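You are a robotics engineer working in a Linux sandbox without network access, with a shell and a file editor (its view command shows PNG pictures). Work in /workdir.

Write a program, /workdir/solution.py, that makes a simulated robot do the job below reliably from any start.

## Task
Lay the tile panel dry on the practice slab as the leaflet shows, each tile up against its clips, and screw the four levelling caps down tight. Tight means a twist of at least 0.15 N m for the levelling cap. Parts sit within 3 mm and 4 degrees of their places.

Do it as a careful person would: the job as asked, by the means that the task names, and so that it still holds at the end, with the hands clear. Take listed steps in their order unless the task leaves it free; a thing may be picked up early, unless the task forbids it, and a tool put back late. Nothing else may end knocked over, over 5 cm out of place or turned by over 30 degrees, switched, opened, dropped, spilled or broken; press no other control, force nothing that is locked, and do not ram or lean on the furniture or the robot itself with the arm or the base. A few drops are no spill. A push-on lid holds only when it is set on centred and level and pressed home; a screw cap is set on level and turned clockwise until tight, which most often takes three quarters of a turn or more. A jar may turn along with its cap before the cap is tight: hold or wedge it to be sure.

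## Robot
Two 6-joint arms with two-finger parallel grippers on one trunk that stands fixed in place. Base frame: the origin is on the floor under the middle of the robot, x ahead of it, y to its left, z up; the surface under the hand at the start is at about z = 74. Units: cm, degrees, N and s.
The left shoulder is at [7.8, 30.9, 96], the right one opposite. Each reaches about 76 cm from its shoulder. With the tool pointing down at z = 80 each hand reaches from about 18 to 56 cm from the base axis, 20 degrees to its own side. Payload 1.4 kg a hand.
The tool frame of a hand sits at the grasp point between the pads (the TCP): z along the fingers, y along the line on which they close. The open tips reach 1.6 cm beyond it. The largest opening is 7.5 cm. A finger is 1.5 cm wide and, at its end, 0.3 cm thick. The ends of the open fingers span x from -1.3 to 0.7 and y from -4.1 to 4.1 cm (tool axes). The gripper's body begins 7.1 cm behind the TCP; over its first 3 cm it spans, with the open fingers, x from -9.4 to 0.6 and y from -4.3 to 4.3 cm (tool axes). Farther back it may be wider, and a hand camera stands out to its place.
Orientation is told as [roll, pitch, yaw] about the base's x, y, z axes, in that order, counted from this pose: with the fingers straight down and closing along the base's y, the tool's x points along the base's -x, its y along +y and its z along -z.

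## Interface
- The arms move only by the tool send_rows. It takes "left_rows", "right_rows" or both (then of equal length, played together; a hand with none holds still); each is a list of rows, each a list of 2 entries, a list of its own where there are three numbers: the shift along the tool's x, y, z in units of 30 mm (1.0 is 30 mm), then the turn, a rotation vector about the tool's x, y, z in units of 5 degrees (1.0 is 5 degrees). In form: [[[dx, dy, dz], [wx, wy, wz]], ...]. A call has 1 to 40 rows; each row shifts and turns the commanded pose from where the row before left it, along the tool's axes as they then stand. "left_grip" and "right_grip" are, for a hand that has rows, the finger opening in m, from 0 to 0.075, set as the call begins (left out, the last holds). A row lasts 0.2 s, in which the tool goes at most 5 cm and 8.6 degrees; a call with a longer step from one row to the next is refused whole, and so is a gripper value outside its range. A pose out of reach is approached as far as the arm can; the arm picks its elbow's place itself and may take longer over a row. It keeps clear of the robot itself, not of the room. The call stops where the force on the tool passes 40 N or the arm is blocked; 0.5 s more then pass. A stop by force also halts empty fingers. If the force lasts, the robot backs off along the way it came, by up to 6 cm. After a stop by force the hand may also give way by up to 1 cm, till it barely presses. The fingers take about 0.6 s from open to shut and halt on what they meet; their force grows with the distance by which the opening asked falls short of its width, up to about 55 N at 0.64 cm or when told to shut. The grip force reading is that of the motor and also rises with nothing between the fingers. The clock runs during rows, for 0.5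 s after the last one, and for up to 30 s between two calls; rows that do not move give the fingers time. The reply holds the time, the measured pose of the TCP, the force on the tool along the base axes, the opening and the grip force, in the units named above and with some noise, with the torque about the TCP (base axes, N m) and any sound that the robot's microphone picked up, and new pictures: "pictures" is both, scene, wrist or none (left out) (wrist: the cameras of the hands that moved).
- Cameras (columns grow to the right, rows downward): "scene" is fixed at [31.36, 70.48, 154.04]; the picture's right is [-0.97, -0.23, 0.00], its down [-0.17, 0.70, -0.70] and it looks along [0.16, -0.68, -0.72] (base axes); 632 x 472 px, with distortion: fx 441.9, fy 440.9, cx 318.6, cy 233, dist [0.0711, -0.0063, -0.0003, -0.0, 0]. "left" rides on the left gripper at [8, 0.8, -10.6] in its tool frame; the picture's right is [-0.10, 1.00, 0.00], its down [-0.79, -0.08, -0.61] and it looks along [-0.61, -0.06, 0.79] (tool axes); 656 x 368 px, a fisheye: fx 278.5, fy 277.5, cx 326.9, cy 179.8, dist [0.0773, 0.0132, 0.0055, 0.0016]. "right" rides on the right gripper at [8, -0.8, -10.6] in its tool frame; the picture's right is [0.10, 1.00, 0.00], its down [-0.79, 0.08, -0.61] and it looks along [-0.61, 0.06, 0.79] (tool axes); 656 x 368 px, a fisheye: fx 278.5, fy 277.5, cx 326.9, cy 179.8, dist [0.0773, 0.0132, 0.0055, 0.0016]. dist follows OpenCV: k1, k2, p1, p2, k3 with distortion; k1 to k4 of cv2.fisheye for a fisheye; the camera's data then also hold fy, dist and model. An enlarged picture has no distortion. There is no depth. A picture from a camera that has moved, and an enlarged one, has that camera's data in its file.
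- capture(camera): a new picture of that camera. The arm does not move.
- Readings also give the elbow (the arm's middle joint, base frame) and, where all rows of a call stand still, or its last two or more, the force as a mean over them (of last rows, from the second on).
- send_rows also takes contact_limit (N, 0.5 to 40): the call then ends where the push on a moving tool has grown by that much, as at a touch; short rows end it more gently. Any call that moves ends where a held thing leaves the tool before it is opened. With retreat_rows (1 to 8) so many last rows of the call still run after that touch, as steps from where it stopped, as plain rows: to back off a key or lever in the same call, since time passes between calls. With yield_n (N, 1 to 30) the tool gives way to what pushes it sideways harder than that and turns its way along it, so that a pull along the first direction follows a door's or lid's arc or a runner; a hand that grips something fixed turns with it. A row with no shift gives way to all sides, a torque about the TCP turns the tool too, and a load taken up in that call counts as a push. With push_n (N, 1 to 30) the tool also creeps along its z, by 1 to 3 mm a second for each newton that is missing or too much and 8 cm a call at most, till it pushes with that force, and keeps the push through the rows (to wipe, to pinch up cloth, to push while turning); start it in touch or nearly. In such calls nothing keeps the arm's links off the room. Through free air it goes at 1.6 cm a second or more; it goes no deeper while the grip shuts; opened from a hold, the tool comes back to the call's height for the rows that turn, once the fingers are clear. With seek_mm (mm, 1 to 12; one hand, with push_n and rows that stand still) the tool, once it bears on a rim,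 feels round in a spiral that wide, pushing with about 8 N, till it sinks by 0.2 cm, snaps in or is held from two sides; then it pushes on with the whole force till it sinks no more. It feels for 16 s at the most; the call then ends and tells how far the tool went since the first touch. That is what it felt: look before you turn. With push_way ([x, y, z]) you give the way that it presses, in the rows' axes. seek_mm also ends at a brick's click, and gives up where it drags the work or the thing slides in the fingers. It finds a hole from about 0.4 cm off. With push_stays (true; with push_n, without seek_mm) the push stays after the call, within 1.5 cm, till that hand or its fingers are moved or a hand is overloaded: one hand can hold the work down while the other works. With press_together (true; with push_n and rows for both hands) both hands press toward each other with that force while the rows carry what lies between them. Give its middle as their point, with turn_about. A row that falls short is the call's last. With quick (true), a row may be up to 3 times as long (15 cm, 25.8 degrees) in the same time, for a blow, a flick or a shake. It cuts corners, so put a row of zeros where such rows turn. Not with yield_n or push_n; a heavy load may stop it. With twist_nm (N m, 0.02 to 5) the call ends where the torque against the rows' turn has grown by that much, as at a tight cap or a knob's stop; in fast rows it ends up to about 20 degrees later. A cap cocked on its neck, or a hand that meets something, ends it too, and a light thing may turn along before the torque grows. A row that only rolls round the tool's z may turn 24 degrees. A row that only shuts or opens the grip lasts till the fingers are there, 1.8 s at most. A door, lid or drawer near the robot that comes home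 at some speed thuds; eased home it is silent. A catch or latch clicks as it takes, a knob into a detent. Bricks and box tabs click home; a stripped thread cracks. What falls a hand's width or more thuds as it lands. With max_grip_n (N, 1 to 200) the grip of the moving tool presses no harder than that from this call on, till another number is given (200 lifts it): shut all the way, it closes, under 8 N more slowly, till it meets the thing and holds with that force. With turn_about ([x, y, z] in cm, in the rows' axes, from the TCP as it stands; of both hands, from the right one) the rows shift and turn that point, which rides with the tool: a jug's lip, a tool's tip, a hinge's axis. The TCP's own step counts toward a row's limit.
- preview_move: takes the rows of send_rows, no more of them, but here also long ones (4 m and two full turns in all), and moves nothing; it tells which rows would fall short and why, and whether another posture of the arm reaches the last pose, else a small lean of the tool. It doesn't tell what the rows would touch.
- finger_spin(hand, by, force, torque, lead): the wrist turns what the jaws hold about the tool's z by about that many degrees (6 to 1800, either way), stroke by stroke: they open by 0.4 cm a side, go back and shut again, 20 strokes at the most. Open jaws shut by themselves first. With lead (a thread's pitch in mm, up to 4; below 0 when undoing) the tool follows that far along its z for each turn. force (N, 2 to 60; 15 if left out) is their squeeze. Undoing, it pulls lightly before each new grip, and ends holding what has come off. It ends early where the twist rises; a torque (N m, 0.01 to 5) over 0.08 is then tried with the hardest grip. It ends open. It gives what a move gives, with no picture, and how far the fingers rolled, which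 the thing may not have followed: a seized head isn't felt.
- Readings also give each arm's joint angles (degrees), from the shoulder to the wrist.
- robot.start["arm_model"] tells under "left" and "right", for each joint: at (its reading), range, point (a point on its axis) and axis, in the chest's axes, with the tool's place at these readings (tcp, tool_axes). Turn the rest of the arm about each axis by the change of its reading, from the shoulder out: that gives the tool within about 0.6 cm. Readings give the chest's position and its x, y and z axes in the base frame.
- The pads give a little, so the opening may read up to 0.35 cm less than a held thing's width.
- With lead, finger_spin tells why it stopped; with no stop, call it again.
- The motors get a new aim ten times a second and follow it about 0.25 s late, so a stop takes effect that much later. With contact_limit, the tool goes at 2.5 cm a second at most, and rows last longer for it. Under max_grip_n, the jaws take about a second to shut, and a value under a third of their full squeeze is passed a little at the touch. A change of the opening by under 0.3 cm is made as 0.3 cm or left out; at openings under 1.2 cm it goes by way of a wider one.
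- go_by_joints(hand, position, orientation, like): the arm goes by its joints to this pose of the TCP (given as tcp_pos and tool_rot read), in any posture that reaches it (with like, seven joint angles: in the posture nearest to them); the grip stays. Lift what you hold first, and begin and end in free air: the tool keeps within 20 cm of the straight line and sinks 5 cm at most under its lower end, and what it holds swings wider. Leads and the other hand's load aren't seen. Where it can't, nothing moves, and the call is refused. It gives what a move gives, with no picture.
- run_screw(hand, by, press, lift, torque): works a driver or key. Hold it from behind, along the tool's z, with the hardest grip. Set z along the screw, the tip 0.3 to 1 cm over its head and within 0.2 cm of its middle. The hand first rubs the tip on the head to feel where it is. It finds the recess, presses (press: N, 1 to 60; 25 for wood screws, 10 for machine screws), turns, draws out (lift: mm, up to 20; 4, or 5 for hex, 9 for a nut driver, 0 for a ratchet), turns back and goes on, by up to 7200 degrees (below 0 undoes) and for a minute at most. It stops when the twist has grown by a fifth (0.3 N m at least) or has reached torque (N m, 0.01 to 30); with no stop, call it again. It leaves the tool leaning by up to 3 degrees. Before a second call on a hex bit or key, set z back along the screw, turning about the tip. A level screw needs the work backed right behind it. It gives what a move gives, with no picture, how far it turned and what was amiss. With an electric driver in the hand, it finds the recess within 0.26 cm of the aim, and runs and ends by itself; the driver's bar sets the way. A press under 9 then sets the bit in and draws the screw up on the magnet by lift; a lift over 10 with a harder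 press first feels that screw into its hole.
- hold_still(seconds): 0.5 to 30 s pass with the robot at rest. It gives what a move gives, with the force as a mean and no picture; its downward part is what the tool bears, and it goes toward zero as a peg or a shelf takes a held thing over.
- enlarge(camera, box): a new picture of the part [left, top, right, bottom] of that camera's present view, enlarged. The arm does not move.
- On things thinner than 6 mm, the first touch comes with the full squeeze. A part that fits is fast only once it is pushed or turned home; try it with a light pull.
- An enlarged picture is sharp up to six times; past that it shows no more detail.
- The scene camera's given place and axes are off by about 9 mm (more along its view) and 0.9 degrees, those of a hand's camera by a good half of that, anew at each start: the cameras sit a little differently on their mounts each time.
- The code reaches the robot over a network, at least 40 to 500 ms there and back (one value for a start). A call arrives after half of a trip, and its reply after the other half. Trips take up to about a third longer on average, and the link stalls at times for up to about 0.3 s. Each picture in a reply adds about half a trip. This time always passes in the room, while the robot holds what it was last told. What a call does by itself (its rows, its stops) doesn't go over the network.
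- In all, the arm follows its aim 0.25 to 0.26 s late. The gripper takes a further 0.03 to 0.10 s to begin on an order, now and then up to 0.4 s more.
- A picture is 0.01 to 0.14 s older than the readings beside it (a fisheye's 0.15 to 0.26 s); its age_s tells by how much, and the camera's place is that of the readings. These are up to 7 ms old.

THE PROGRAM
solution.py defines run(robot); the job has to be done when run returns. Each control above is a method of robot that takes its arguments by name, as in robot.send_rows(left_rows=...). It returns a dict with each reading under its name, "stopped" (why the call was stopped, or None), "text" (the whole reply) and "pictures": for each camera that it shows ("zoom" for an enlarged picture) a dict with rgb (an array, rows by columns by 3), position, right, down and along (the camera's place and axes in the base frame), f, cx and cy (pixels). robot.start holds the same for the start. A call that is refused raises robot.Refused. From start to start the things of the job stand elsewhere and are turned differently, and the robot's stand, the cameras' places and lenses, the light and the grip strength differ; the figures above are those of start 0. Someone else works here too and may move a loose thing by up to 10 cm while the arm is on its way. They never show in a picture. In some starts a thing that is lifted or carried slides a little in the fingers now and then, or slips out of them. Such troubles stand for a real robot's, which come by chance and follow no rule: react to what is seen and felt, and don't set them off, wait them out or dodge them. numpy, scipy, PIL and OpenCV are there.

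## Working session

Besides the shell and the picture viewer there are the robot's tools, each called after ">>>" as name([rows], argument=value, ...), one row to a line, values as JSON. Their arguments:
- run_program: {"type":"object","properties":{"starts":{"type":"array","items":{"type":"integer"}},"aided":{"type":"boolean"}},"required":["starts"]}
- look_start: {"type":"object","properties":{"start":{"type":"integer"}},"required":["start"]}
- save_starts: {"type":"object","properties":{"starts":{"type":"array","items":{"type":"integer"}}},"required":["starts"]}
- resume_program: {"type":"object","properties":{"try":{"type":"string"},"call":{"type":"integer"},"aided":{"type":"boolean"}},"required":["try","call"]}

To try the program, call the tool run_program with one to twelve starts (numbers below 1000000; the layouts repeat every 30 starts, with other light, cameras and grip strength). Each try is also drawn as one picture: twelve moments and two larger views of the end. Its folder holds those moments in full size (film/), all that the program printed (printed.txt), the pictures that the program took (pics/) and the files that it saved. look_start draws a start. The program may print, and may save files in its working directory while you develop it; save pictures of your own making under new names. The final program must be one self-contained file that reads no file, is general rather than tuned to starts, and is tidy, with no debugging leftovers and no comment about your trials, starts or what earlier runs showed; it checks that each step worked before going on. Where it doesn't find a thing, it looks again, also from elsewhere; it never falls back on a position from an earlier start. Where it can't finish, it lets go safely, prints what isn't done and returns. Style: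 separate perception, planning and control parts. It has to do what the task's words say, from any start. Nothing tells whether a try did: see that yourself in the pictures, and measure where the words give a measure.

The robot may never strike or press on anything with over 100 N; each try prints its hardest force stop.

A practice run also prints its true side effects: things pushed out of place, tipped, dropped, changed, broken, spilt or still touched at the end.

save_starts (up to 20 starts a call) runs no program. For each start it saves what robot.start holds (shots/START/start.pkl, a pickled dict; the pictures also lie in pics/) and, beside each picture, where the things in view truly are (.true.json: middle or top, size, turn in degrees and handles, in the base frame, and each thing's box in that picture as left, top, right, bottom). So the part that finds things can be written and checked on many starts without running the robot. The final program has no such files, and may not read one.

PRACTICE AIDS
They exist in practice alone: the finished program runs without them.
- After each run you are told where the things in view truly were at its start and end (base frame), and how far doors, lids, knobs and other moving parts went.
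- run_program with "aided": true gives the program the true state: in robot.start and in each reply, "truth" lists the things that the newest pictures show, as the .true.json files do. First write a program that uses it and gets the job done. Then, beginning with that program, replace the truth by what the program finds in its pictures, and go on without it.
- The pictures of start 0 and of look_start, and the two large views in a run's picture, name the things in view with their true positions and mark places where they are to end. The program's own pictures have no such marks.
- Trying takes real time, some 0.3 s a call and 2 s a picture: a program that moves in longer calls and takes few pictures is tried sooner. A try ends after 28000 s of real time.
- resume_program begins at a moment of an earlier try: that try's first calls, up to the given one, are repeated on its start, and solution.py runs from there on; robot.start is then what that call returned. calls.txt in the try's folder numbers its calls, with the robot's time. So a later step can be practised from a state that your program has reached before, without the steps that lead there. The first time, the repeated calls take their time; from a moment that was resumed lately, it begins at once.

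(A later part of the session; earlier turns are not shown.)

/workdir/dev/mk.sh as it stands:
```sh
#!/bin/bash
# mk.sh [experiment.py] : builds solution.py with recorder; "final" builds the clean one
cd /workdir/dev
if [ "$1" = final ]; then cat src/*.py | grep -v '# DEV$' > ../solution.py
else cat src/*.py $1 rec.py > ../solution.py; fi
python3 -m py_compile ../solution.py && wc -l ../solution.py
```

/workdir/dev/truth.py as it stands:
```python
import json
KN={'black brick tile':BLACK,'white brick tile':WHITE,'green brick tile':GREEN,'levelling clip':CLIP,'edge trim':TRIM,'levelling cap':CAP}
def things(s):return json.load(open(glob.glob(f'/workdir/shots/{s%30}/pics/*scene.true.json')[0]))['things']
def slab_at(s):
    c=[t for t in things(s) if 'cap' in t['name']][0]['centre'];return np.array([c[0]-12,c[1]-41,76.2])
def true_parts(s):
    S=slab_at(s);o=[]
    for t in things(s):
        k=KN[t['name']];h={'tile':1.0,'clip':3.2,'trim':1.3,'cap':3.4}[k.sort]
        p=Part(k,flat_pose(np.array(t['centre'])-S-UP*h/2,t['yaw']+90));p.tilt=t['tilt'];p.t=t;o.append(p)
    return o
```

```bash
cd /workdir/dev; ls; cp -r src src_026; ./mk.sh final; python3 lint.py ../solution.py; wc -l ../solution.py; tail -40 ../runs/027_start251/log.txt
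```

```text
an1.py
an2.py
an3.py
an4.py
an5.py
an6.py
an7.py
ba.py
base0.py
cal.pkl
cal2.pkl
cal3.pkl
ds.py
ds2.py
dump.py
e_a.py
e_b.py
e_c.py
e_d.py
ed.py
eng0.py
exp
fing.pkl
kin0.py
lib.py
lib2.py
lin.pkl
lint.py
lk.py
mk.sh
mkcal.py
mock.py
montage.py
mz.py
p1.py
p2.py
p3.py
p4.py
rec.py
src
src_017
src_018
src_019
src_020
src_021
src_022
src_023
src_024
src_025
src_bak_1227a
src_bak_1227b
t1.py
t10.py
t11.py
t12.py
t13.py
t14.py
t15.py
t16.py
t17.py
t18.py
t19.py
t2.py
t20.py
t21.py
t22.py
t23.py
t3.py
t30.py
t31.py
t32.py
t33.py
t34.py
t35.py
t4.py
t40.py
t41.py
t42.py
t43.py
t44.py
t45.py
t46.py
t47.py
t48.py
t49.py
t5.py
t50.py
t51.py
t52.py
t53.py
t54.py
t55.py
t56.py
t57.py
t58.py
t59.py
t6.py
t60.py
t61.py
t62.py
t63.py
t64.py
t65.py
t66.py
t67.py
t68.py
t69.py
t7.py
t70.py
t71.py
t72.py
t73.py
t74.py
t75.py
t76.py
t77.py
t78.py
t8.py
t80.py
t81.py
t82.py
t83.py
t84.py
t85.py
t9.py
t_cal.py
t_cal2.py
t_kin.py
t_slab.py
tp.py
tr.py
tri.py
truth.py
tx.py
view
vw.py
2909 ../solution.py
look 2902 print("Not done: " + "; ".join(faults) + "." if faults else "The panel is laid and its caps are tigh
Counter({100: 148, 110: 91, 120: 10})
2909 ../solution.py
   at 1 [ 0.07  0.03  0.06  0.12 -0.05 -0.08]
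   width 5.04 5.0
   #24 grip True  [ 0.15  0.14  0.01  0.09 -0.97 -5.33] True
   #27 grip True  [-0.2  -0.03  0.11  0.58  2.    0.74] True
  #27 put True [-6.1 -8.8  2. ] yaw-95 t2 r1 0.5 [0. 1. 0.]
   hover [-0.07 -0.36 -0.01  1.67  0.22 -0.76]
   level 1.0 rise -0.14 [-0.11  0.06 -0.18  0.42  0.11 -0.08]
   level -0.2 rise 0.11 [-0.06 -0.07  0.1  -0.15  0.03 -0.02]
   slide [ 0.   0.8 -1.2] miss [-0.1  -0.01 -0.17] [-0.48  0.07 -0.13]
   slide [ 0.   0.8 -1.2] miss [-0.12  0.1   0.12] [-0.57  0.39  0.33]
   #33 grip True SLID [-0.05 -0.05  0.13 -0.78  2.61  1.94] True
   seen [-0.15 -0.05  0.03  1.94 -0.75 -1.61]
   #39 inspect None [0.78] [-0.87  0.11  0.1   0.41  0.06 -1.29] sd [0.01 0.04 0.08 0.35 0.63 0.12] False True
  #39 push 0.98 ('left', '[-10.   -9.4   1.9] yaw-0 t27 r0', np.float64(0.7))
   at 0 [-0.05 -0.09  0.05 -0.12  0.05 -0.08]
   pushed 1.0 [ 0.17 -0.01  0.2  -0.11 -0.24  0.11]
   #49 inspect None [0.71] [-0.06  0.05  0.1   0.31 -0.49  0.08] sd [0.05 0.01 0.04 0.31 0.22 0.38] True True
   #53 inspect -80 [0.71 0.85] [ 0.06  0.01  0.04  0.09 -0.29 -0.12] sd [0.01 0.02 0.03 0.19 0.24 0.11] True True
-- #53 t 825 real 69 cpu 4
   #58 hover credit 0.92 [-14.95 -42.85  -0.41] True
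#58 the white tile in the near row at y = 0: right [-15.  -42.8   0.8] yaw-104 t0 r0 cost 0.6 lean 0
   at 0 [ 0.04 -0.22  0.07  0.02 -0.18 -0.41]
   width 4.93 5.0
   #63 grip True  [ 0.01 -0.    0.04  0.14 -0.19 -0.38] False
   #66 grip True  [-0.   -0.    0.   -0.09  0.05  0.02] True
  #66 put True [-6.1  0.2  1.8] yaw90 t0 r0 0.5 [ 0. -1.  0.]
   hover [-0.19  0.    0.01 -0.02  0.18  0.14]
   level 1.0 rise 0.16 [ 0.1  -0.02  0.13  0.22 -0.14  0.13]
   level -0.2 rise 0.01 [-0.01 -0.22 -0.01 -0.18 -0.11 -0.19]
   slide [ 0.  -0.8 -1.2] miss [ 0.03 -0.05  0.01] [ 0.04 -0.48 -0.02]
   slide [ 0.  -0.8 -1.2] miss [-0.02 -0.19  0.02] [ 0.44  0.05 -0.18]
   #72 grip True  [-0.    0.    0.    0.2   0.07  0.03] True
   seen [-0.   -0.17  0.05  0.38 -0.2  -0.22]
   #78 inspect None [0.96] [-0.78 -0.05 -0.    0.41 -0.16 -0.01] sd [0.01 0.03 0.08 0.43 0.65 0.11] False True
  #78 push 0.78 ('left', '[-9.8  0.   1.9] yaw-0 t27 r0', np.float64(0.6))
   at 0 [ 0.01  0.04 -0.06  0.14  0.02  0.  ]
   pushed 1.0 [-0.02  0.06 -0.    0.12  0.12  0.15]
   #90 inspect None [0.94] [ 0.02 -0.04  0.02  0.05 -0.31  0.03] sd [0.04 0.01 0.03 0.26 0.25 0.28] True True
Not done: the cap at x = 3, y = 5 is not in place; the cap at x = 3, y = -5 is not in place; the cap at x = -3, y = 5 is not in place; the cap at x = -3, y = -5 is not in place.
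END #91 t 895 real 126 cpu 6
```

```bash
cd /workdir/dev; cat lint.py; cat mk.sh; (timeout 200 python3 mock.py 3 0 2>&1 | tail -5); ./mk.sh final; grep -n "DEV\|open(\|pickle\|truth" ../solution.py | head
```

```text
import ast, sys, re, collections
src = open(sys.argv[1]).read(); tree = ast.parse(src)
loads = collections.Counter(); attrs = collections.Counter()
for n in ast.walk(tree):
    if isinstance(n, ast.Name) and isinstance(n.ctx, ast.Load): loads[n.id] += 1
    if isinstance(n, ast.Attribute) and isinstance(n.ctx, ast.Load): attrs[n.attr] += 1
for n in tree.body:
    names = []
    if isinstance(n, (ast.FunctionDef, ast.ClassDef)): names = [n.name]
    elif isinstance(n, ast.Assign): names = [x.id for t in n.targets for x in ast.walk(t) if isinstance(x, ast.Name)]
    elif isinstance(n, (ast.Import, ast.ImportFrom)): names = [a.asname or a.name for a in n.names]
    for name in names:
        if not loads[name]: print("unused top", name)
    if isinstance(n, ast.ClassDef):
        for m in n.body:
            ms = [m.name] if isinstance(m, ast.FunctionDef) else [x.id for x in ast.walk(m) if isinstance(x, ast.Name) and isinstance(x.ctx, ast.Store)]
            for name in ms:
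                if not name.startswith("__") and not attrs[name] and not loads[name]: print("unused member", n.name, name)
for n in ast.walk(tree):
    if isinstance(n, ast.Attribute) and isinstance(n.ctx, ast.Store) and not attrs[n.attr]: print("attr never read", n.attr, n.lineno)
    if isinstance(n, ast.FunctionDef):
        ld = {x.id for x in ast.walk(n) if isinstance(x, ast.Name) and isinstance(x.ctx, ast.Load)}
        st = {x.id for x in ast.walk(n) if isinstance(x, ast.Name) and isinstance(x.ctx, ast.Store)}
        st |= {a.arg for a in n.args.args + n.args.kwonlyargs} | {h.name for h in ast.walk(n) if isinstance(h, ast.ExceptHandler) and h.name}
        for v in st - ld - {"_", "self"}: print("unused local", n.name, v)
for i, l in enumerate(src.splitlines(), 1):
    if len(l) > 130: print("long", i, len(l))
    if re.search(r"\bprint\(|\bopen\(|REC|DEV|truth|TODO|debug", l): print("look", i, l.strip()[:100])
print(collections.Counter(min(len(l)//10*10, 140) for l in src.splitlines() if len(l) > 100))
#!/bin/bash
# mk.sh [experiment.py] : builds solution.py with recorder; "final" builds the clean one
cd /workdir/dev
if [ "$1" = final ]; then cat src/*.py | grep -v '# DEV$' > ../solution.py
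else cat src/*.py $1 rec.py > ../solution.py; fi
python3 -m py_compile ../solution.py && wc -l ../solution.py
3 calls 719 robot s 1884 cpu 51 {} BAD [] caps [np.float64(-0.32), np.float64(-0.18), np.float64(-0.22), np.float64(-0.31)] ['The panel is laid and its caps are tight.', '']
2909 ../solution.py
```

>>> run_program(starts=[281,270,273,275,277,279,282,284,286,291,294,297], aided=false)

```text
start 281: the program ran to its end; ended at 2157 s after 950 calls; force stops 0; side effects: none; picture: runs/028_start281/film.png
truly, at the start (base frame, cm): black brick tile middle [32.3, -27.7, 75.7], turned -6.0 degrees; white brick tile middle [34.3, 36.0, 75.7], turned 0.0 degrees; white brick tile middle [47.0, 44.0, 75.7], turned 2.0 degrees; white brick tile middle [30.0, -38.8, 75.7], turned -104.0 degrees; green brick tile middle [34.3, 44.0, 75.7], turned 0.0 degrees; green brick tile middle [26.4, 24.6, 75.3], turned -92.0 degrees; white brick tile middle [47.0, 28.0, 75.7], turned -2.0 degrees; green brick tile middle [47.0, 36.0, 75.7], turned 0.0 degrees; green brick tile middle [32.9, -19.8, 75.7], turned -2.0 degrees; levelling clip middle [43.1, -19.8, 76.8], turned -4.0 degrees; levelling clip middle [41.4, -24.7, 76.8], turned -93.0 degrees; levelling clip middle [42.3, -31.4, 76.8], turned -4.0 degrees; levelling clip middle [40.0, -39.7, 76.8], turned -149.0 degrees; edge trim middle [49.5, -29.0, 75.9], turned -4.0 degrees; edge trim middle [54.9, -29.4, 75.9], turned -4.0 degrees; levelling cap middle [57.0, 45.0, 76.9], turned -90.0 degrees
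truly, at the end (base frame, cm): black brick tile middle [45.0, 4.0, 76.7], turned 90.0 degrees; white brick tile middle [45.0, -6.3, 76.7], turned -90.0 degrees; white brick tile middle [45.0, 14.4, 76.7], turned -89.0 degrees; white brick tile middle [39.6, 4.0, 76.7], turned 90.0 degrees; green brick tile middle [50.3, 14.4, 76.7], turned -90.0 degrees; green brick tile middle [39.7, -6.4, 76.7], turned 91.0 degrees; white brick tile middle [50.4, 3.9, 76.7], turned -90.0 degrees; green brick tile middle [39.7, 14.4, 76.7], turned -90.0 degrees; green brick tile middle [50.2, -6.5, 76.7], turned 89.0 degrees; levelling clip middle [42.3, -1.2, 77.5], turned 88.0 degrees; levelling clip middle [42.3, 9.2, 77.5], turned 89.0 degrees; edge trim middle [45.1, 19.9, 76.5], turned -90.0 degrees; edge trim middle [45.1, -12.0, 76.5], turned 90.0 degrees; levelling cap middle [42.3, 9.2, 78.9], turned -43.0 degrees; levelling cap middle [47.7, 9.2, 78.9], turned -166.0 degrees; levelling cap middle [42.3, -1.2, 78.9], turned 73.0 degrees
The panel is laid and its caps are tight.

start 270: the program ran to its end; ended at 2233 s after 958 calls; force stops 0; side effects: none; picture: runs/028_start270/film.png
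truly, at the start (base frame, cm): black brick tile middle [42.3, -33.3, 75.7], turned -1.0 degrees; white brick tile middle [44.3, 30.4, 75.7], turned -1.0 degrees; white brick tile middle [57.1, 38.3, 75.7], turned 1.0 degrees; white brick tile middle [39.3, -42.2, 75.7], turned -36.0 degrees; green brick tile middle [44.4, 38.4, 75.7], turned -1.0 degrees; green brick tile middle [38.7, 19.8, 75.7], turned -86.0 degrees; white brick tile middle [56.9, 22.3, 75.7], turned -3.0 degrees; green brick tile middle [57.0, 30.3, 75.7], turned -1.0 degrees; green brick tile middle [42.1, -25.3, 75.7], turned 3.0 degrees; levelling clip middle [52.3, -24.4, 76.8], turned 1.0 degrees; levelling clip middle [52.4, -30.2, 76.8], turned 1.0 degrees; levelling clip middle [52.5, -35.9, 76.8], turned 1.0 degrees; levelling clip middle [50.8, -44.4, 76.8], turned 74.0 degrees; edge trim middle [61.7, -43.9, 75.9], turned -173.0 degrees; edge trim middle [65.0, -32.8, 75.9], turned 1.0 degrees; levelling cap middle [67.1, 39.1, 76.9], turned -91.0 degrees
truly, at the end (base frame, cm): black brick tile middle [55.0, -1.0, 76.7], turned 91.0 degrees; white brick tile middle [60.4, -1.0, 76.7], turned -90.0 degrees; white brick tile middle [54.9, 9.4, 76.7], turned -89.0 degrees; white brick tile middle [55.1, -11.4, 76.7], turned -89.0 degrees; green brick tile middle [49.7, 9.4, 76.7], turned -91.0 degrees; green brick tile middle [49.7, -11.4, 76.7], turned -88.0 degrees; white brick tile middle [49.6, -1.0, 76.7], turned -89.0 degrees; green brick tile middle [60.4, 9.4, 76.7], turned -91.0 degrees; green brick tile middle [60.4, -11.5, 76.7], turned -90.0 degrees; edge trim middle [55.1, 15.0, 76.5], turned 90.0 degrees; edge trim middle [55.1, -17.0, 76.5], turned -90.0 degrees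; levelling cap middle [52.3, 4.1, 78.9], turned -108.0 degrees; levelling cap middle [52.3, -6.2, 78.9], turned -94.0 degrees; levelling cap middle [57.7, -6.2, 78.9], turned -139.0 degrees; levelling cap middle [57.7, 4.2, 78.9], turned -107.0 degrees; clip board middle [52.0, -33.1, 74.6], turned -89.0 degrees
The panel is laid and its caps are tight.

start 273: the program ran to its end; ended at 1825 s after 883 calls; force stops 0; side effects: none; picture: runs/028_start273/film.png
truly, at the start (base frame, cm): black brick tile middle [36.6, -28.4, 75.7], turned -2.0 degrees; white brick tile middle [38.0, 36.0, 75.7], turned 0.0 degrees; white brick tile middle [50.7, 44.0, 75.7], turned 2.0 degrees; white brick tile middle [38.2, -40.5, 75.6], turned -112.0 degrees; green brick tile middle [38.0, 44.0, 75.7], turned 0.0 degrees; green brick tile middle [38.0, 28.0, 75.7], turned 2.0 degrees; white brick tile middle [50.7, 28.0, 75.7], turned -2.0 degrees; green brick tile middle [50.7, 36.0, 75.7], turned 0.0 degrees; green brick tile middle [36.5, -20.4, 75.7], turned 2.0 degrees; levelling clip middle [49.4, -18.6, 76.8], turned -161.0 degrees; levelling clip middle [45.6, -23.9, 76.8], turned 87.0 degrees; levelling clip middle [46.8, -31.2, 76.8], turned 0.0 degrees; levelling clip middle [46.8, -37.0, 76.8], turned 0.0 degrees; edge trim middle [52.4, -37.3, 75.9], turned 2.0 degrees; edge trim middle [59.3, -28.3, 75.9], turned 0.0 degrees; levelling cap middle [60.7, 45.0, 76.9], turned -90.0 degrees
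truly, at the end (base frame, cm): black brick tile middle [50.0, 4.0, 76.7], turned 90.0 degrees; white brick tile middle [50.0, 14.4, 76.7], turned -89.0 degrees; white brick tile middle [55.4, 3.9, 76.7], turned -90.0 degrees; white brick tile middle [50.1, -6.4, 76.7], turned 91.0 degrees; green brick tile middle [44.8, 14.4, 76.7], turned -91.0 degrees; green brick tile middle [44.5, -6.3, 76.7], turned -91.0 degrees; white brick tile middle [44.6, 4.0, 76.7], turned -89.0 degrees; green brick tile middle [55.3, 14.4, 76.7], turned -89.0 degrees; green brick tile middle [55.3, -6.4, 76.7], turned 90.0 degrees; edge trim middle [50.1, 20.0, 76.5], turned 90.0 degrees; edge trim middle [50.1, -12.0, 76.5], turned -90.0 degrees; levelling cap middle [52.7, -1.2, 78.9], turned -116.0 degrees; levelling cap middle [52.7, 9.2, 78.9], turned -92.0 degrees; levelling cap middle [47.3, 9.2, 78.9], turned -103.0 degrees; levelling cap middle [47.3, -1.1, 78.9], turned 82.0 degrees; tile board middle [47.7, 36.0, 74.6], turned -90.0 degrees
The panel is laid and its caps are tight.

start 275: the program ran to its end; ended at 2076 s after 983 calls; force stops 0; side effects: none; picture: runs/028_start275/film.png
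truly, at the start (base frame, cm): black brick tile middle [38.2, -34.4, 75.7], turned 3.0 degrees; white brick tile middle [40.8, 30.7, 75.7], turned 0.0 degrees; white brick tile middle [53.5, 38.6, 75.7], turned 2.0 degrees; white brick tile middle [39.0, -42.4, 75.7], turned 3.0 degrees; green brick tile middle [40.8, 38.7, 75.7], turned 0.0 degrees; green brick tile middle [40.7, 22.7, 75.7], turned 2.0 degrees; white brick tile middle [52.2, 20.8, 75.7], turned 177.0 degrees; green brick tile middle [53.5, 30.6, 75.7], turned 0.0 degrees; green brick tile middle [37.5, -26.5, 75.7], turned 7.0 degrees; levelling clip middle [47.9, -23.6, 76.8], turned -36.0 degrees; levelling clip middle [48.1, -30.6, 76.8], turned 5.0 degrees; levelling clip middle [50.2, -35.6, 76.8], turned 58.0 degrees; levelling clip middle [52.2, -44.4, 76.8], turned -165.0 degrees; edge trim middle [55.4, -32.9, 75.9], turned 5.0 degrees; edge trim middle [60.8, -32.4, 75.9], turned 5.0 degrees; levelling cap middle [63.6, 39.5, 76.9], turned -90.0 degrees
truly, at the end (base frame, cm): black brick tile middle [50.0, -0.9, 76.7], turned 91.0 degrees; white brick tile middle [50.0, 9.4, 76.7], turned -90.0 degrees; white brick tile middle [55.3, -1.0, 76.7], turned -90.0 degrees; white brick tile middle [50.0, -11.4, 76.7], turned 90.0 degrees; green brick tile middle [44.6, 9.5, 76.7], turned -90.0 degrees; green brick tile middle [44.7, -11.3, 76.7], turned -89.0 degrees; white brick tile middle [44.6, -0.9, 76.7], turned 91.0 degrees; green brick tile middle [55.4, 9.3, 76.7], turned -91.0 degrees; green brick tile middle [55.3, -11.4, 76.7], turned 90.0 degrees; edge trim middle [50.1, 15.0, 76.5], turned 90.0 degrees; edge trim middle [50.1, -17.0, 76.5], turned -90.0 degrees; levelling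 cap middle [47.3, -6.2, 78.9], turned -100.0 degrees; levelling cap middle [52.7, -6.2, 78.9], turned -126.0 degrees; levelling cap middle [47.3, 4.2, 78.9], turned -114.0 degrees; levelling cap middle [52.7, 4.2, 78.9], turned -112.0 degrees; clip board middle [47.9, -33.6, 74.6], turned -85.0 degrees
The panel is laid and its caps are tight.

start 277: the program ran to its end; ended at 2297 s after 1026 calls; force stops 0; side effects: none; picture: runs/028_start277/film.png
truly, at the start (base frame, cm): black brick tile middle [42.6, -32.6, 75.7], turned -3.0 degrees; white brick tile middle [44.3, 31.0, 75.7], turned 0.0 degrees; white brick tile middle [57.0, 39.0, 75.7], turned 2.0 degrees; white brick tile middle [36.6, -43.4, 75.7], turned 127.0 degrees; green brick tile middle [44.3, 39.0, 75.7], turned 0.0 degrees; green brick tile middle [42.3, 24.0, 75.7], turned -4.0 degrees; white brick tile middle [57.0, 23.0, 75.7], turned -2.0 degrees; green brick tile middle [57.0, 31.0, 75.7], turned 0.0 degrees; green brick tile middle [42.6, -24.6, 75.7], turned 1.0 degrees; levelling clip middle [52.8, -24.0, 76.8], turned -1.0 degrees; levelling clip middle [54.1, -29.5, 76.8], turned 87.0 degrees; levelling clip middle [52.7, -35.6, 76.8], turned -1.0 degrees; levelling clip middle [46.6, -43.2, 76.8], turned 10.0 degrees; edge trim middle [62.1, -35.1, 75.9], turned 4.0 degrees; edge trim middle [65.3, -32.8, 75.9], turned -1.0 degrees; levelling cap middle [67.0, 40.0, 76.9], turned -90.0 degrees
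truly, at the end (base frame, cm): black brick tile middle [55.0, -1.0, 76.7], turned 90.0 degrees; white brick tile middle [54.9, 9.4, 76.7], turned -88.0 degrees; white brick tile middle [60.4, -1.0, 76.7], turned -90.0 degrees; white brick tile middle [55.1, -11.4, 76.7], turned -88.0 degrees; green brick tile middle [60.4, 9.4, 76.7], turned -89.0 degrees; green brick tile middle [49.6, -11.4, 76.7], turned -89.0 degrees; white brick tile middle [49.6, -1.0, 76.7], turned -89.0 degrees; green brick tile middle [49.6, 9.4, 76.7], turned -89.0 degrees; green brick tile middle [60.3, -11.4, 76.7], turned -91.0 degrees; edge trim middle [55.1, 15.0, 76.5], turned 90.0 degrees; edge trim middle [55.1, -17.0, 76.5], turned -90.0 degrees; levelling cap middle [52.3, 4.2, 78.9], turned -128.0 degrees; levelling cap middle [52.3, -6.2, 78.9], turned 79.0 degrees; levelling cap middle [57.7, -6.2, 78.9], turned -95.0 degrees; levelling cap middle [57.7, 4.2, 78.9], turned -94.0 degrees; clip board middle [52.3, -32.7, 74.6], turned -91.0 degrees
The panel is laid and its caps are tight.

start 279: the program ran to its end; ended at 1860 s after 921 calls; force stops 0; side effects: none; picture: runs/028_start279/film.png
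truly, at the start (base frame, cm): black brick tile middle [38.3, -45.7, 75.7], turned -1.0 degrees; white brick tile middle [39.1, 19.7, 75.7], turned 2.0 degrees; white brick tile middle [51.5, 28.1, 75.7], turned 4.0 degrees; white brick tile middle [33.2, -53.3, 75.7], turned -7.0 degrees; green brick tile middle [38.8, 27.7, 75.7], turned 2.0 degrees; green brick tile middle [37.5, 11.1, 75.7], turned -4.0 degrees; white brick tile middle [52.0, 12.1, 75.7], turned 0.0 degrees; green brick tile middle [51.8, 20.1, 75.7], turned 2.0 degrees; green brick tile middle [38.1, -37.7, 75.7], turned 3.0 degrees; levelling clip middle [50.4, -35.1, 76.8], turned -62.0 degrees; levelling clip middle [48.4, -42.6, 76.8], turned 1.0 degrees; levelling clip middle [48.5, -48.4, 76.8], turned 1.0 degrees; levelling clip middle [48.6, -54.2, 76.8], turned 1.0 degrees; edge trim middle [55.5, -45.4, 75.9], turned 1.0 degrees; edge trim middle [61.0, -45.3, 75.9], turned 1.0 degrees; levelling cap middle [61.5, 29.4, 76.9], turned -88.0 degrees
truly, at the end (base frame, cm): black brick tile middle [50.0, -11.0, 76.7], turned 90.0 degrees; white brick tile middle [55.4, -11.1, 76.7], turned 90.0 degrees; white brick tile middle [44.5, -10.9, 76.7], turned -90.0 degrees; white brick tile middle [50.0, -0.6, 76.7], turned 90.0 degrees; green brick tile middle [44.7, -0.6, 76.7], turned -90.0 degrees; green brick tile middle [55.3, -21.5, 76.7], turned 90.0 degrees; white brick tile middle [50.0, -21.4, 76.7], turned 90.0 degrees; green brick tile middle [44.6, -21.4, 76.7], turned 92.0 degrees; green brick tile middle [55.4, -0.7, 76.7], turned 90.0 degrees; levelling clip middle [47.3, -5.8, 77.5], turned 88.0 degrees; edge trim middle [50.1, 4.9, 76.5], turned 90.0 degrees;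 edge trim middle [50.1, -27.0, 76.5], turned -90.0 degrees; levelling cap middle [52.7, -5.8, 78.9], turned -125.0 degrees; levelling cap middle [47.3, -16.2, 78.9], turned 179.0 degrees; levelling cap middle [52.7, -16.2, 78.9], turned 161.0 degrees; levelling cap middle [47.3, -5.8, 78.9], turned -44.0 degrees
The panel is laid and its caps are tight.

start 282: the program ran to its end; ended at 1983 s after 961 calls; force stops 0; side effects: none; picture: runs/028_start282/film.png
truly, at the start (base frame, cm): black brick tile middle [40.4, -23.5, 75.7], turned -174.0 degrees; white brick tile middle [44.3, 41.0, 75.7], turned 0.0 degrees; white brick tile middle [57.0, 49.0, 75.7], turned 2.0 degrees; white brick tile middle [43.1, -30.9, 75.7], turned -5.0 degrees; green brick tile middle [44.3, 49.0, 75.7], turned 0.0 degrees; green brick tile middle [44.3, 33.0, 75.7], turned 2.0 degrees; white brick tile middle [57.0, 33.0, 75.7], turned -2.0 degrees; green brick tile middle [57.0, 41.0, 75.7], turned 0.0 degrees; green brick tile middle [44.0, -14.9, 75.7], turned -1.0 degrees; levelling clip middle [54.2, -14.7, 76.8], turned -3.0 degrees; levelling clip middle [53.9, -20.5, 76.8], turned -3.0 degrees; levelling clip middle [53.6, -26.3, 76.8], turned -3.0 degrees; levelling clip middle [53.3, -32.1, 76.8], turned -3.0 degrees; edge trim middle [60.7, -23.8, 75.9], turned -3.0 degrees; edge trim middle [64.5, -22.5, 75.9], turned 177.0 degrees; levelling cap middle [67.0, 50.0, 76.9], turned -90.0 degrees
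truly, at the end (base frame, cm): black brick tile middle [55.0, 9.0, 76.7], turned -90.0 degrees; white brick tile middle [54.9, 19.4, 76.7], turned 91.0 degrees; white brick tile middle [60.4, 9.0, 76.7], turned -89.0 degrees; white brick tile middle [54.9, -1.3, 76.7], turned 90.0 degrees; green brick tile middle [60.4, 19.4, 76.7], turned -89.0 degrees; green brick tile middle [49.7, 19.5, 76.7], turned -91.0 degrees; white brick tile middle [49.6, 9.0, 76.7], turned -90.0 degrees; green brick tile middle [49.7, -1.3, 76.7], turned -89.0 degrees; green brick tile middle [60.4, -1.4, 76.7], turned 90.0 degrees; edge trim middle [55.0, 25.0, 76.5], turned 90.0 degrees; edge trim middle [55.0, -7.0, 76.5], turned 90.0 degrees; levelling cap middle [57.7, 3.8, 78.9], turned -135.0 degrees; levelling cap middle [57.7, 14.2, 78.9], turned -136.0 degrees; levelling cap middle [52.3, 14.2, 78.9], turned -142.0 degrees; levelling cap middle [52.3, 3.8, 78.9], turned 14.0 degrees; tile board middle [54.0, 41.0, 74.6], turned -90.0 degrees
The panel is laid and its caps are tight.

start 284: the program ran to its end; ended at 1885 s after 807 calls; force stops 0; side effects: none; picture: runs/028_start284/film.png
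truly, at the start (base frame, cm): black brick tile middle [29.9, -43.8, 75.7], turned 3.0 degrees; white brick tile middle [36.2, 20.6, 75.7], turned -1.0 degrees; white brick tile middle [48.9, 28.5, 75.7], turned 1.0 degrees; white brick tile middle [34.1, -54.5, 75.7], turned -164.0 degrees; green brick tile middle [36.2, 28.6, 75.7], turned -1.0 degrees; green brick tile middle [36.1, 12.6, 75.7], turned 1.0 degrees; white brick tile middle [48.8, 12.5, 75.7], turned -3.0 degrees; green brick tile middle [48.9, 20.5, 75.7], turned -1.0 degrees; green brick tile middle [29.8, -33.8, 75.7], turned 167.0 degrees; levelling clip middle [39.9, -33.3, 76.8], turned 149.0 degrees; levelling clip middle [40.9, -39.3, 76.8], turned 25.0 degrees; levelling clip middle [38.3, -46.6, 76.8], turned 80.0 degrees; levelling clip middle [45.0, -56.2, 76.3], turned -90.0 degrees; edge trim middle [50.1, -43.5, 75.9], turned 0.0 degrees; edge trim middle [57.1, -51.5, 75.9], turned 6.0 degrees; levelling cap middle [59.0, 29.4, 76.9], turned -91.0 degrees
truly, at the end (base frame, cm): black brick tile middle [45.0, -11.0, 76.7], turned 90.0 degrees; white brick tile middle [50.4, -11.0, 76.7], turned -90.0 degrees; white brick tile middle [45.0, -0.6, 76.7], turned -90.0 degrees; white brick tile middle [45.1, -21.4, 76.7], turned -89.0 degrees; green brick tile middle [39.7, -0.6, 76.7], turned -91.0 degrees; green brick tile middle [50.5, -0.7, 76.7], turned 90.0 degrees; white brick tile middle [39.6, -11.0, 76.7], turned -90.0 degrees; green brick tile middle [39.5, -21.4, 76.7], turned -88.0 degrees; green brick tile middle [50.3, -21.4, 76.7], turned -90.0 degrees; edge trim middle [45.1, 5.0, 76.5], turned 90.0 degrees; edge trim middle [45.1, -27.0, 76.5], turned 90.0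 degrees; levelling cap middle [42.3, -5.8, 78.9], turned -110.0 degrees; levelling cap middle [47.7, -5.8, 78.9], turned -105.0 degrees; levelling cap middle [42.3, -16.2, 78.9], turned 62.0 degrees; levelling cap middle [47.7, -16.2, 78.9], turned -135.0 degrees; clip board middle [42.6, -43.5, 74.6], turned -90.0 degrees
The panel is laid and its caps are tight.

start 286: the program ran to its end; ended at 1710 s after 836 calls; force stops 0; side effects: none; picture: runs/028_start286/film.png
truly, at the start (base frame, cm): black brick tile middle [34.3, -33.0, 75.7], turned -2.0 degrees; white brick tile middle [34.3, 31.0, 75.7], turned 0.0 degrees; white brick tile middle [47.0, 39.0, 75.7], turned 2.0 degrees; white brick tile middle [36.0, -44.7, 75.7], turned -60.0 degrees; green brick tile middle [34.3, 39.0, 75.7], turned 0.0 degrees; green brick tile middle [29.8, 22.6, 75.7], turned -161.0 degrees; white brick tile middle [47.0, 23.0, 75.7], turned -2.0 degrees; green brick tile middle [47.0, 31.0, 75.7], turned 0.0 degrees; green brick tile middle [34.3, -25.0, 75.7], turned 2.0 degrees; levelling clip middle [44.5, -24.3, 76.8], turned 0.0 degrees; levelling clip middle [44.5, -30.1, 76.8], turned 0.0 degrees; levelling clip middle [44.5, -35.9, 76.8], turned 0.0 degrees; levelling clip middle [44.5, -41.7, 76.8], turned 0.0 degrees; edge trim middle [51.5, -33.0, 75.9], turned 0.0 degrees; edge trim middle [58.1, -40.6, 75.9], turned -170.0 degrees; levelling cap middle [57.0, 40.0, 76.9], turned -90.0 degrees
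truly, at the end (base frame, cm): black brick tile middle [45.0, -1.0, 76.7], turned 90.0 degrees; white brick tile middle [50.4, -1.0, 76.7], turned -90.0 degrees; white brick tile middle [45.0, 9.4, 76.7], turned -90.0 degrees; white brick tile middle [45.0, -11.4, 76.7], turned 91.0 degrees; green brick tile middle [39.6, -11.4, 76.7], turned -89.0 degrees; green brick tile middle [39.7, 9.5, 76.7], turned 89.0 degrees; white brick tile middle [39.6, -1.0, 76.7], turned -90.0 degrees; green brick tile middle [50.5, 9.3, 76.7], turned -91.0 degrees; green brick tile middle [50.3, -11.4, 76.7], turned 89.0 degrees; levelling clip middle [42.3, -6.2, 77.5], turned 89.0 degrees; levelling clip middle [42.3, 4.2, 77.5], turned 88.0 degrees; edge trim middle [45.1, 15.0, 76.5], turned -90.0 degrees; edge trim middle [45.1, -16.9, 76.5], turned 90.0 degrees; levelling cap middle [47.7, -6.2, 78.9], turned -108.0 degrees; levelling cap middle [42.3, -6.2, 78.9], turned -105.0 degrees; levelling cap middle [42.3, 4.2, 78.9], turned -104.0 degrees
The panel is laid and its caps are tight.

start 291: the program ran to its end; ended at 2037 s after 879 calls; force stops 0; side effects: none; picture: runs/028_start291/film.png
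truly, at the start (base frame, cm): black brick tile middle [37.9, -22.6, 75.7], turned -1.0 degrees; white brick tile middle [40.1, 39.9, 75.7], turned 1.0 degrees; white brick tile middle [52.5, 48.3, 75.7], turned 3.0 degrees; white brick tile middle [33.3, -29.3, 75.7], turned -177.0 degrees; green brick tile middle [39.8, 47.9, 75.7], turned 1.0 degrees; green brick tile middle [40.3, 31.9, 75.7], turned 3.0 degrees; white brick tile middle [53.0, 32.3, 75.7], turned -1.0 degrees; green brick tile middle [52.8, 40.3, 75.7], turned 1.0 degrees; green brick tile middle [34.1, -14.4, 75.7], turned 2.0 degrees; levelling clip middle [48.0, -13.7, 76.8], turned 1.0 degrees; levelling clip middle [48.1, -19.5, 76.8], turned 1.0 degrees; levelling clip middle [48.2, -25.3, 76.8], turned 1.0 degrees; levelling clip middle [52.0, -33.6, 76.8], turned -160.0 degrees; edge trim middle [55.1, -22.3, 75.9], turned 1.0 degrees; edge trim middle [60.6, -22.2, 75.9], turned 1.0 degrees; levelling cap middle [62.5, 49.5, 76.9], turned -89.0 degrees
truly, at the end (base frame, cm): black brick tile middle [50.0, 9.0, 76.7], turned 91.0 degrees; white brick tile middle [50.0, -1.4, 76.7], turned -90.0 degrees; white brick tile middle [50.0, 19.4, 76.7], turned -89.0 degrees; white brick tile middle [44.6, 9.1, 76.7], turned -89.0 degrees; green brick tile middle [55.3, -1.4, 76.7], turned -90.0 degrees; green brick tile middle [44.4, -1.2, 76.7], turned -91.0 degrees; white brick tile middle [55.3, 9.0, 76.7], turned -90.0 degrees; green brick tile middle [55.4, 19.4, 76.7], turned -89.0 degrees; green brick tile middle [44.6, 19.4, 76.7], turned -90.0 degrees; edge trim middle [50.1, 25.0, 76.5], turned -90.0 degrees; edge trim middle [50.1, -6.9, 76.5], turned -90.0 degrees; levelling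 cap middle [47.3, 3.9, 78.9], turned -121.0 degrees; levelling cap middle [47.3, 14.2, 78.9], turned -95.0 degrees; levelling cap middle [52.7, 14.2, 78.9], turned -104.0 degrees; levelling cap middle [52.7, 3.8, 78.9], turned -119.0 degrees; tile board middle [49.8, 40.2, 74.6], turned -89.0 degrees
The panel is laid and its caps are tight.

start 294: the program ran to its end; ended at 1793 s after 823 calls; force stops 0; side effects: none; picture: runs/028_start294/film.png
truly, at the start (base frame, cm): black brick tile middle [32.4, -28.8, 75.7], turned 0.0 degrees; white brick tile middle [34.3, 36.0, 75.7], turned 0.0 degrees; white brick tile middle [47.0, 44.0, 75.7], turned 2.0 degrees; white brick tile middle [26.7, -37.2, 75.7], turned -7.0 degrees; green brick tile middle [34.3, 44.0, 75.7], turned 0.0 degrees; green brick tile middle [34.3, 28.0, 75.7], turned 2.0 degrees; white brick tile middle [47.0, 28.0, 75.7], turned -2.0 degrees; green brick tile middle [47.0, 36.0, 75.7], turned 0.0 degrees; green brick tile middle [32.1, -20.8, 75.7], turned 4.0 degrees; levelling clip middle [45.0, -20.4, 76.8], turned 88.0 degrees; levelling clip middle [42.5, -25.5, 76.8], turned 2.0 degrees; levelling clip middle [45.3, -31.2, 76.8], turned -69.0 degrees; levelling clip middle [42.9, -37.1, 76.8], turned 2.0 degrees; edge trim middle [49.6, -28.2, 75.9], turned 2.0 degrees; edge trim middle [54.0, -34.9, 75.9], turned 10.0 degrees; levelling cap middle [57.0, 45.0, 76.9], turned -90.0 degrees
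truly, at the end (base frame, cm): black brick tile middle [45.0, 4.0, 76.7], turned 90.0 degrees; white brick tile middle [45.0, 14.4, 76.7], turned -90.0 degrees; white brick tile middle [45.0, -6.3, 76.7], turned -89.0 degrees; white brick tile middle [39.6, 4.1, 76.7], turned 90.0 degrees; green brick tile middle [50.3, 14.4, 76.7], turned 90.0 degrees; green brick tile middle [39.6, -6.3, 76.7], turned -90.0 degrees; white brick tile middle [50.4, 4.0, 76.7], turned -90.0 degrees; green brick tile middle [39.7, 14.4, 76.7], turned -90.0 degrees; green brick tile middle [50.2, -6.4, 76.7], turned 89.0 degrees; levelling clip middle [42.3, -1.1, 77.5], turned 89.0 degrees; levelling clip middle [42.3, 9.2, 77.5], turned 88.0 degrees; edge trim middle [45.1, -12.0, 76.5], turned -90.0 degrees; edge trim middle [45.1, 19.9, 76.5], turned 90.0 degrees; levelling cap middle [42.3, 9.2, 78.9], turned -105.0 degrees; levelling cap middle [47.7, 9.2, 78.9], turned 145.0 degrees; levelling cap middle [47.7, -1.2, 78.9], turned 163.0 degrees
The panel is laid and its caps are tight.

start 297: the program ran to its end; ended at 1923 s after 867 calls; force stops 0; side effects: none; picture: runs/028_start297/film.png
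truly, at the start (base frame, cm): black brick tile middle [33.1, -29.9, 75.7], turned -1.0 degrees; white brick tile middle [34.3, 36.0, 75.7], turned 0.0 degrees; white brick tile middle [47.0, 44.0, 75.7], turned 2.0 degrees; white brick tile middle [27.7, -39.3, 75.7], turned -1.0 degrees; green brick tile middle [34.3, 44.0, 75.7], turned 0.0 degrees; green brick tile middle [34.3, 28.0, 75.7], turned 2.0 degrees; white brick tile middle [46.7, 27.0, 75.7], turned -23.0 degrees; green brick tile middle [47.0, 36.0, 75.7], turned 0.0 degrees; green brick tile middle [33.0, -21.9, 75.7], turned 3.0 degrees; levelling clip middle [43.2, -21.1, 76.8], turned 1.0 degrees; levelling clip middle [43.3, -26.9, 76.8], turned 1.0 degrees; levelling clip middle [43.3, -32.7, 76.8], turned 1.0 degrees; levelling clip middle [41.5, -38.7, 76.8], turned 77.0 degrees; edge trim middle [52.9, -31.0, 75.9], turned -3.0 degrees; edge trim middle [55.8, -29.6, 75.9], turned 1.0 degrees; levelling cap middle [57.0, 45.0, 76.9], turned -90.0 degrees
truly, at the end (base frame, cm): black brick tile middle [45.0, 4.0, 76.7], turned 90.0 degrees; white brick tile middle [45.0, -6.3, 76.7], turned -90.0 degrees; white brick tile middle [50.4, 4.0, 76.7], turned -90.0 degrees; white brick tile middle [39.7, 4.1, 76.7], turned 90.0 degrees; green brick tile middle [39.7, -6.3, 76.7], turned -89.0 degrees; green brick tile middle [50.4, 14.4, 76.7], turned 90.0 degrees; white brick tile middle [45.0, 14.4, 76.7], turned -89.0 degrees; green brick tile middle [39.7, 14.4, 76.7], turned -91.0 degrees; green brick tile middle [50.3, -6.4, 76.7], turned 89.0 degrees; levelling clip middle [42.3, 9.2, 77.5], turned 89.0 degrees; edge trim middle [45.1, 20.0, 76.5], turned -90.0 degrees; edge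 trim middle [45.1, -11.9, 76.5], turned -90.0 degrees; levelling cap middle [42.3, 9.2, 78.9], turned -106.0 degrees; levelling cap middle [47.7, 9.2, 78.9], turned -164.0 degrees; levelling cap middle [42.3, -1.1, 78.9], turned -149.0 degrees; levelling cap middle [47.7, -1.2, 78.9], turned 86.0 degrees
The panel is laid and its caps are tight.
```

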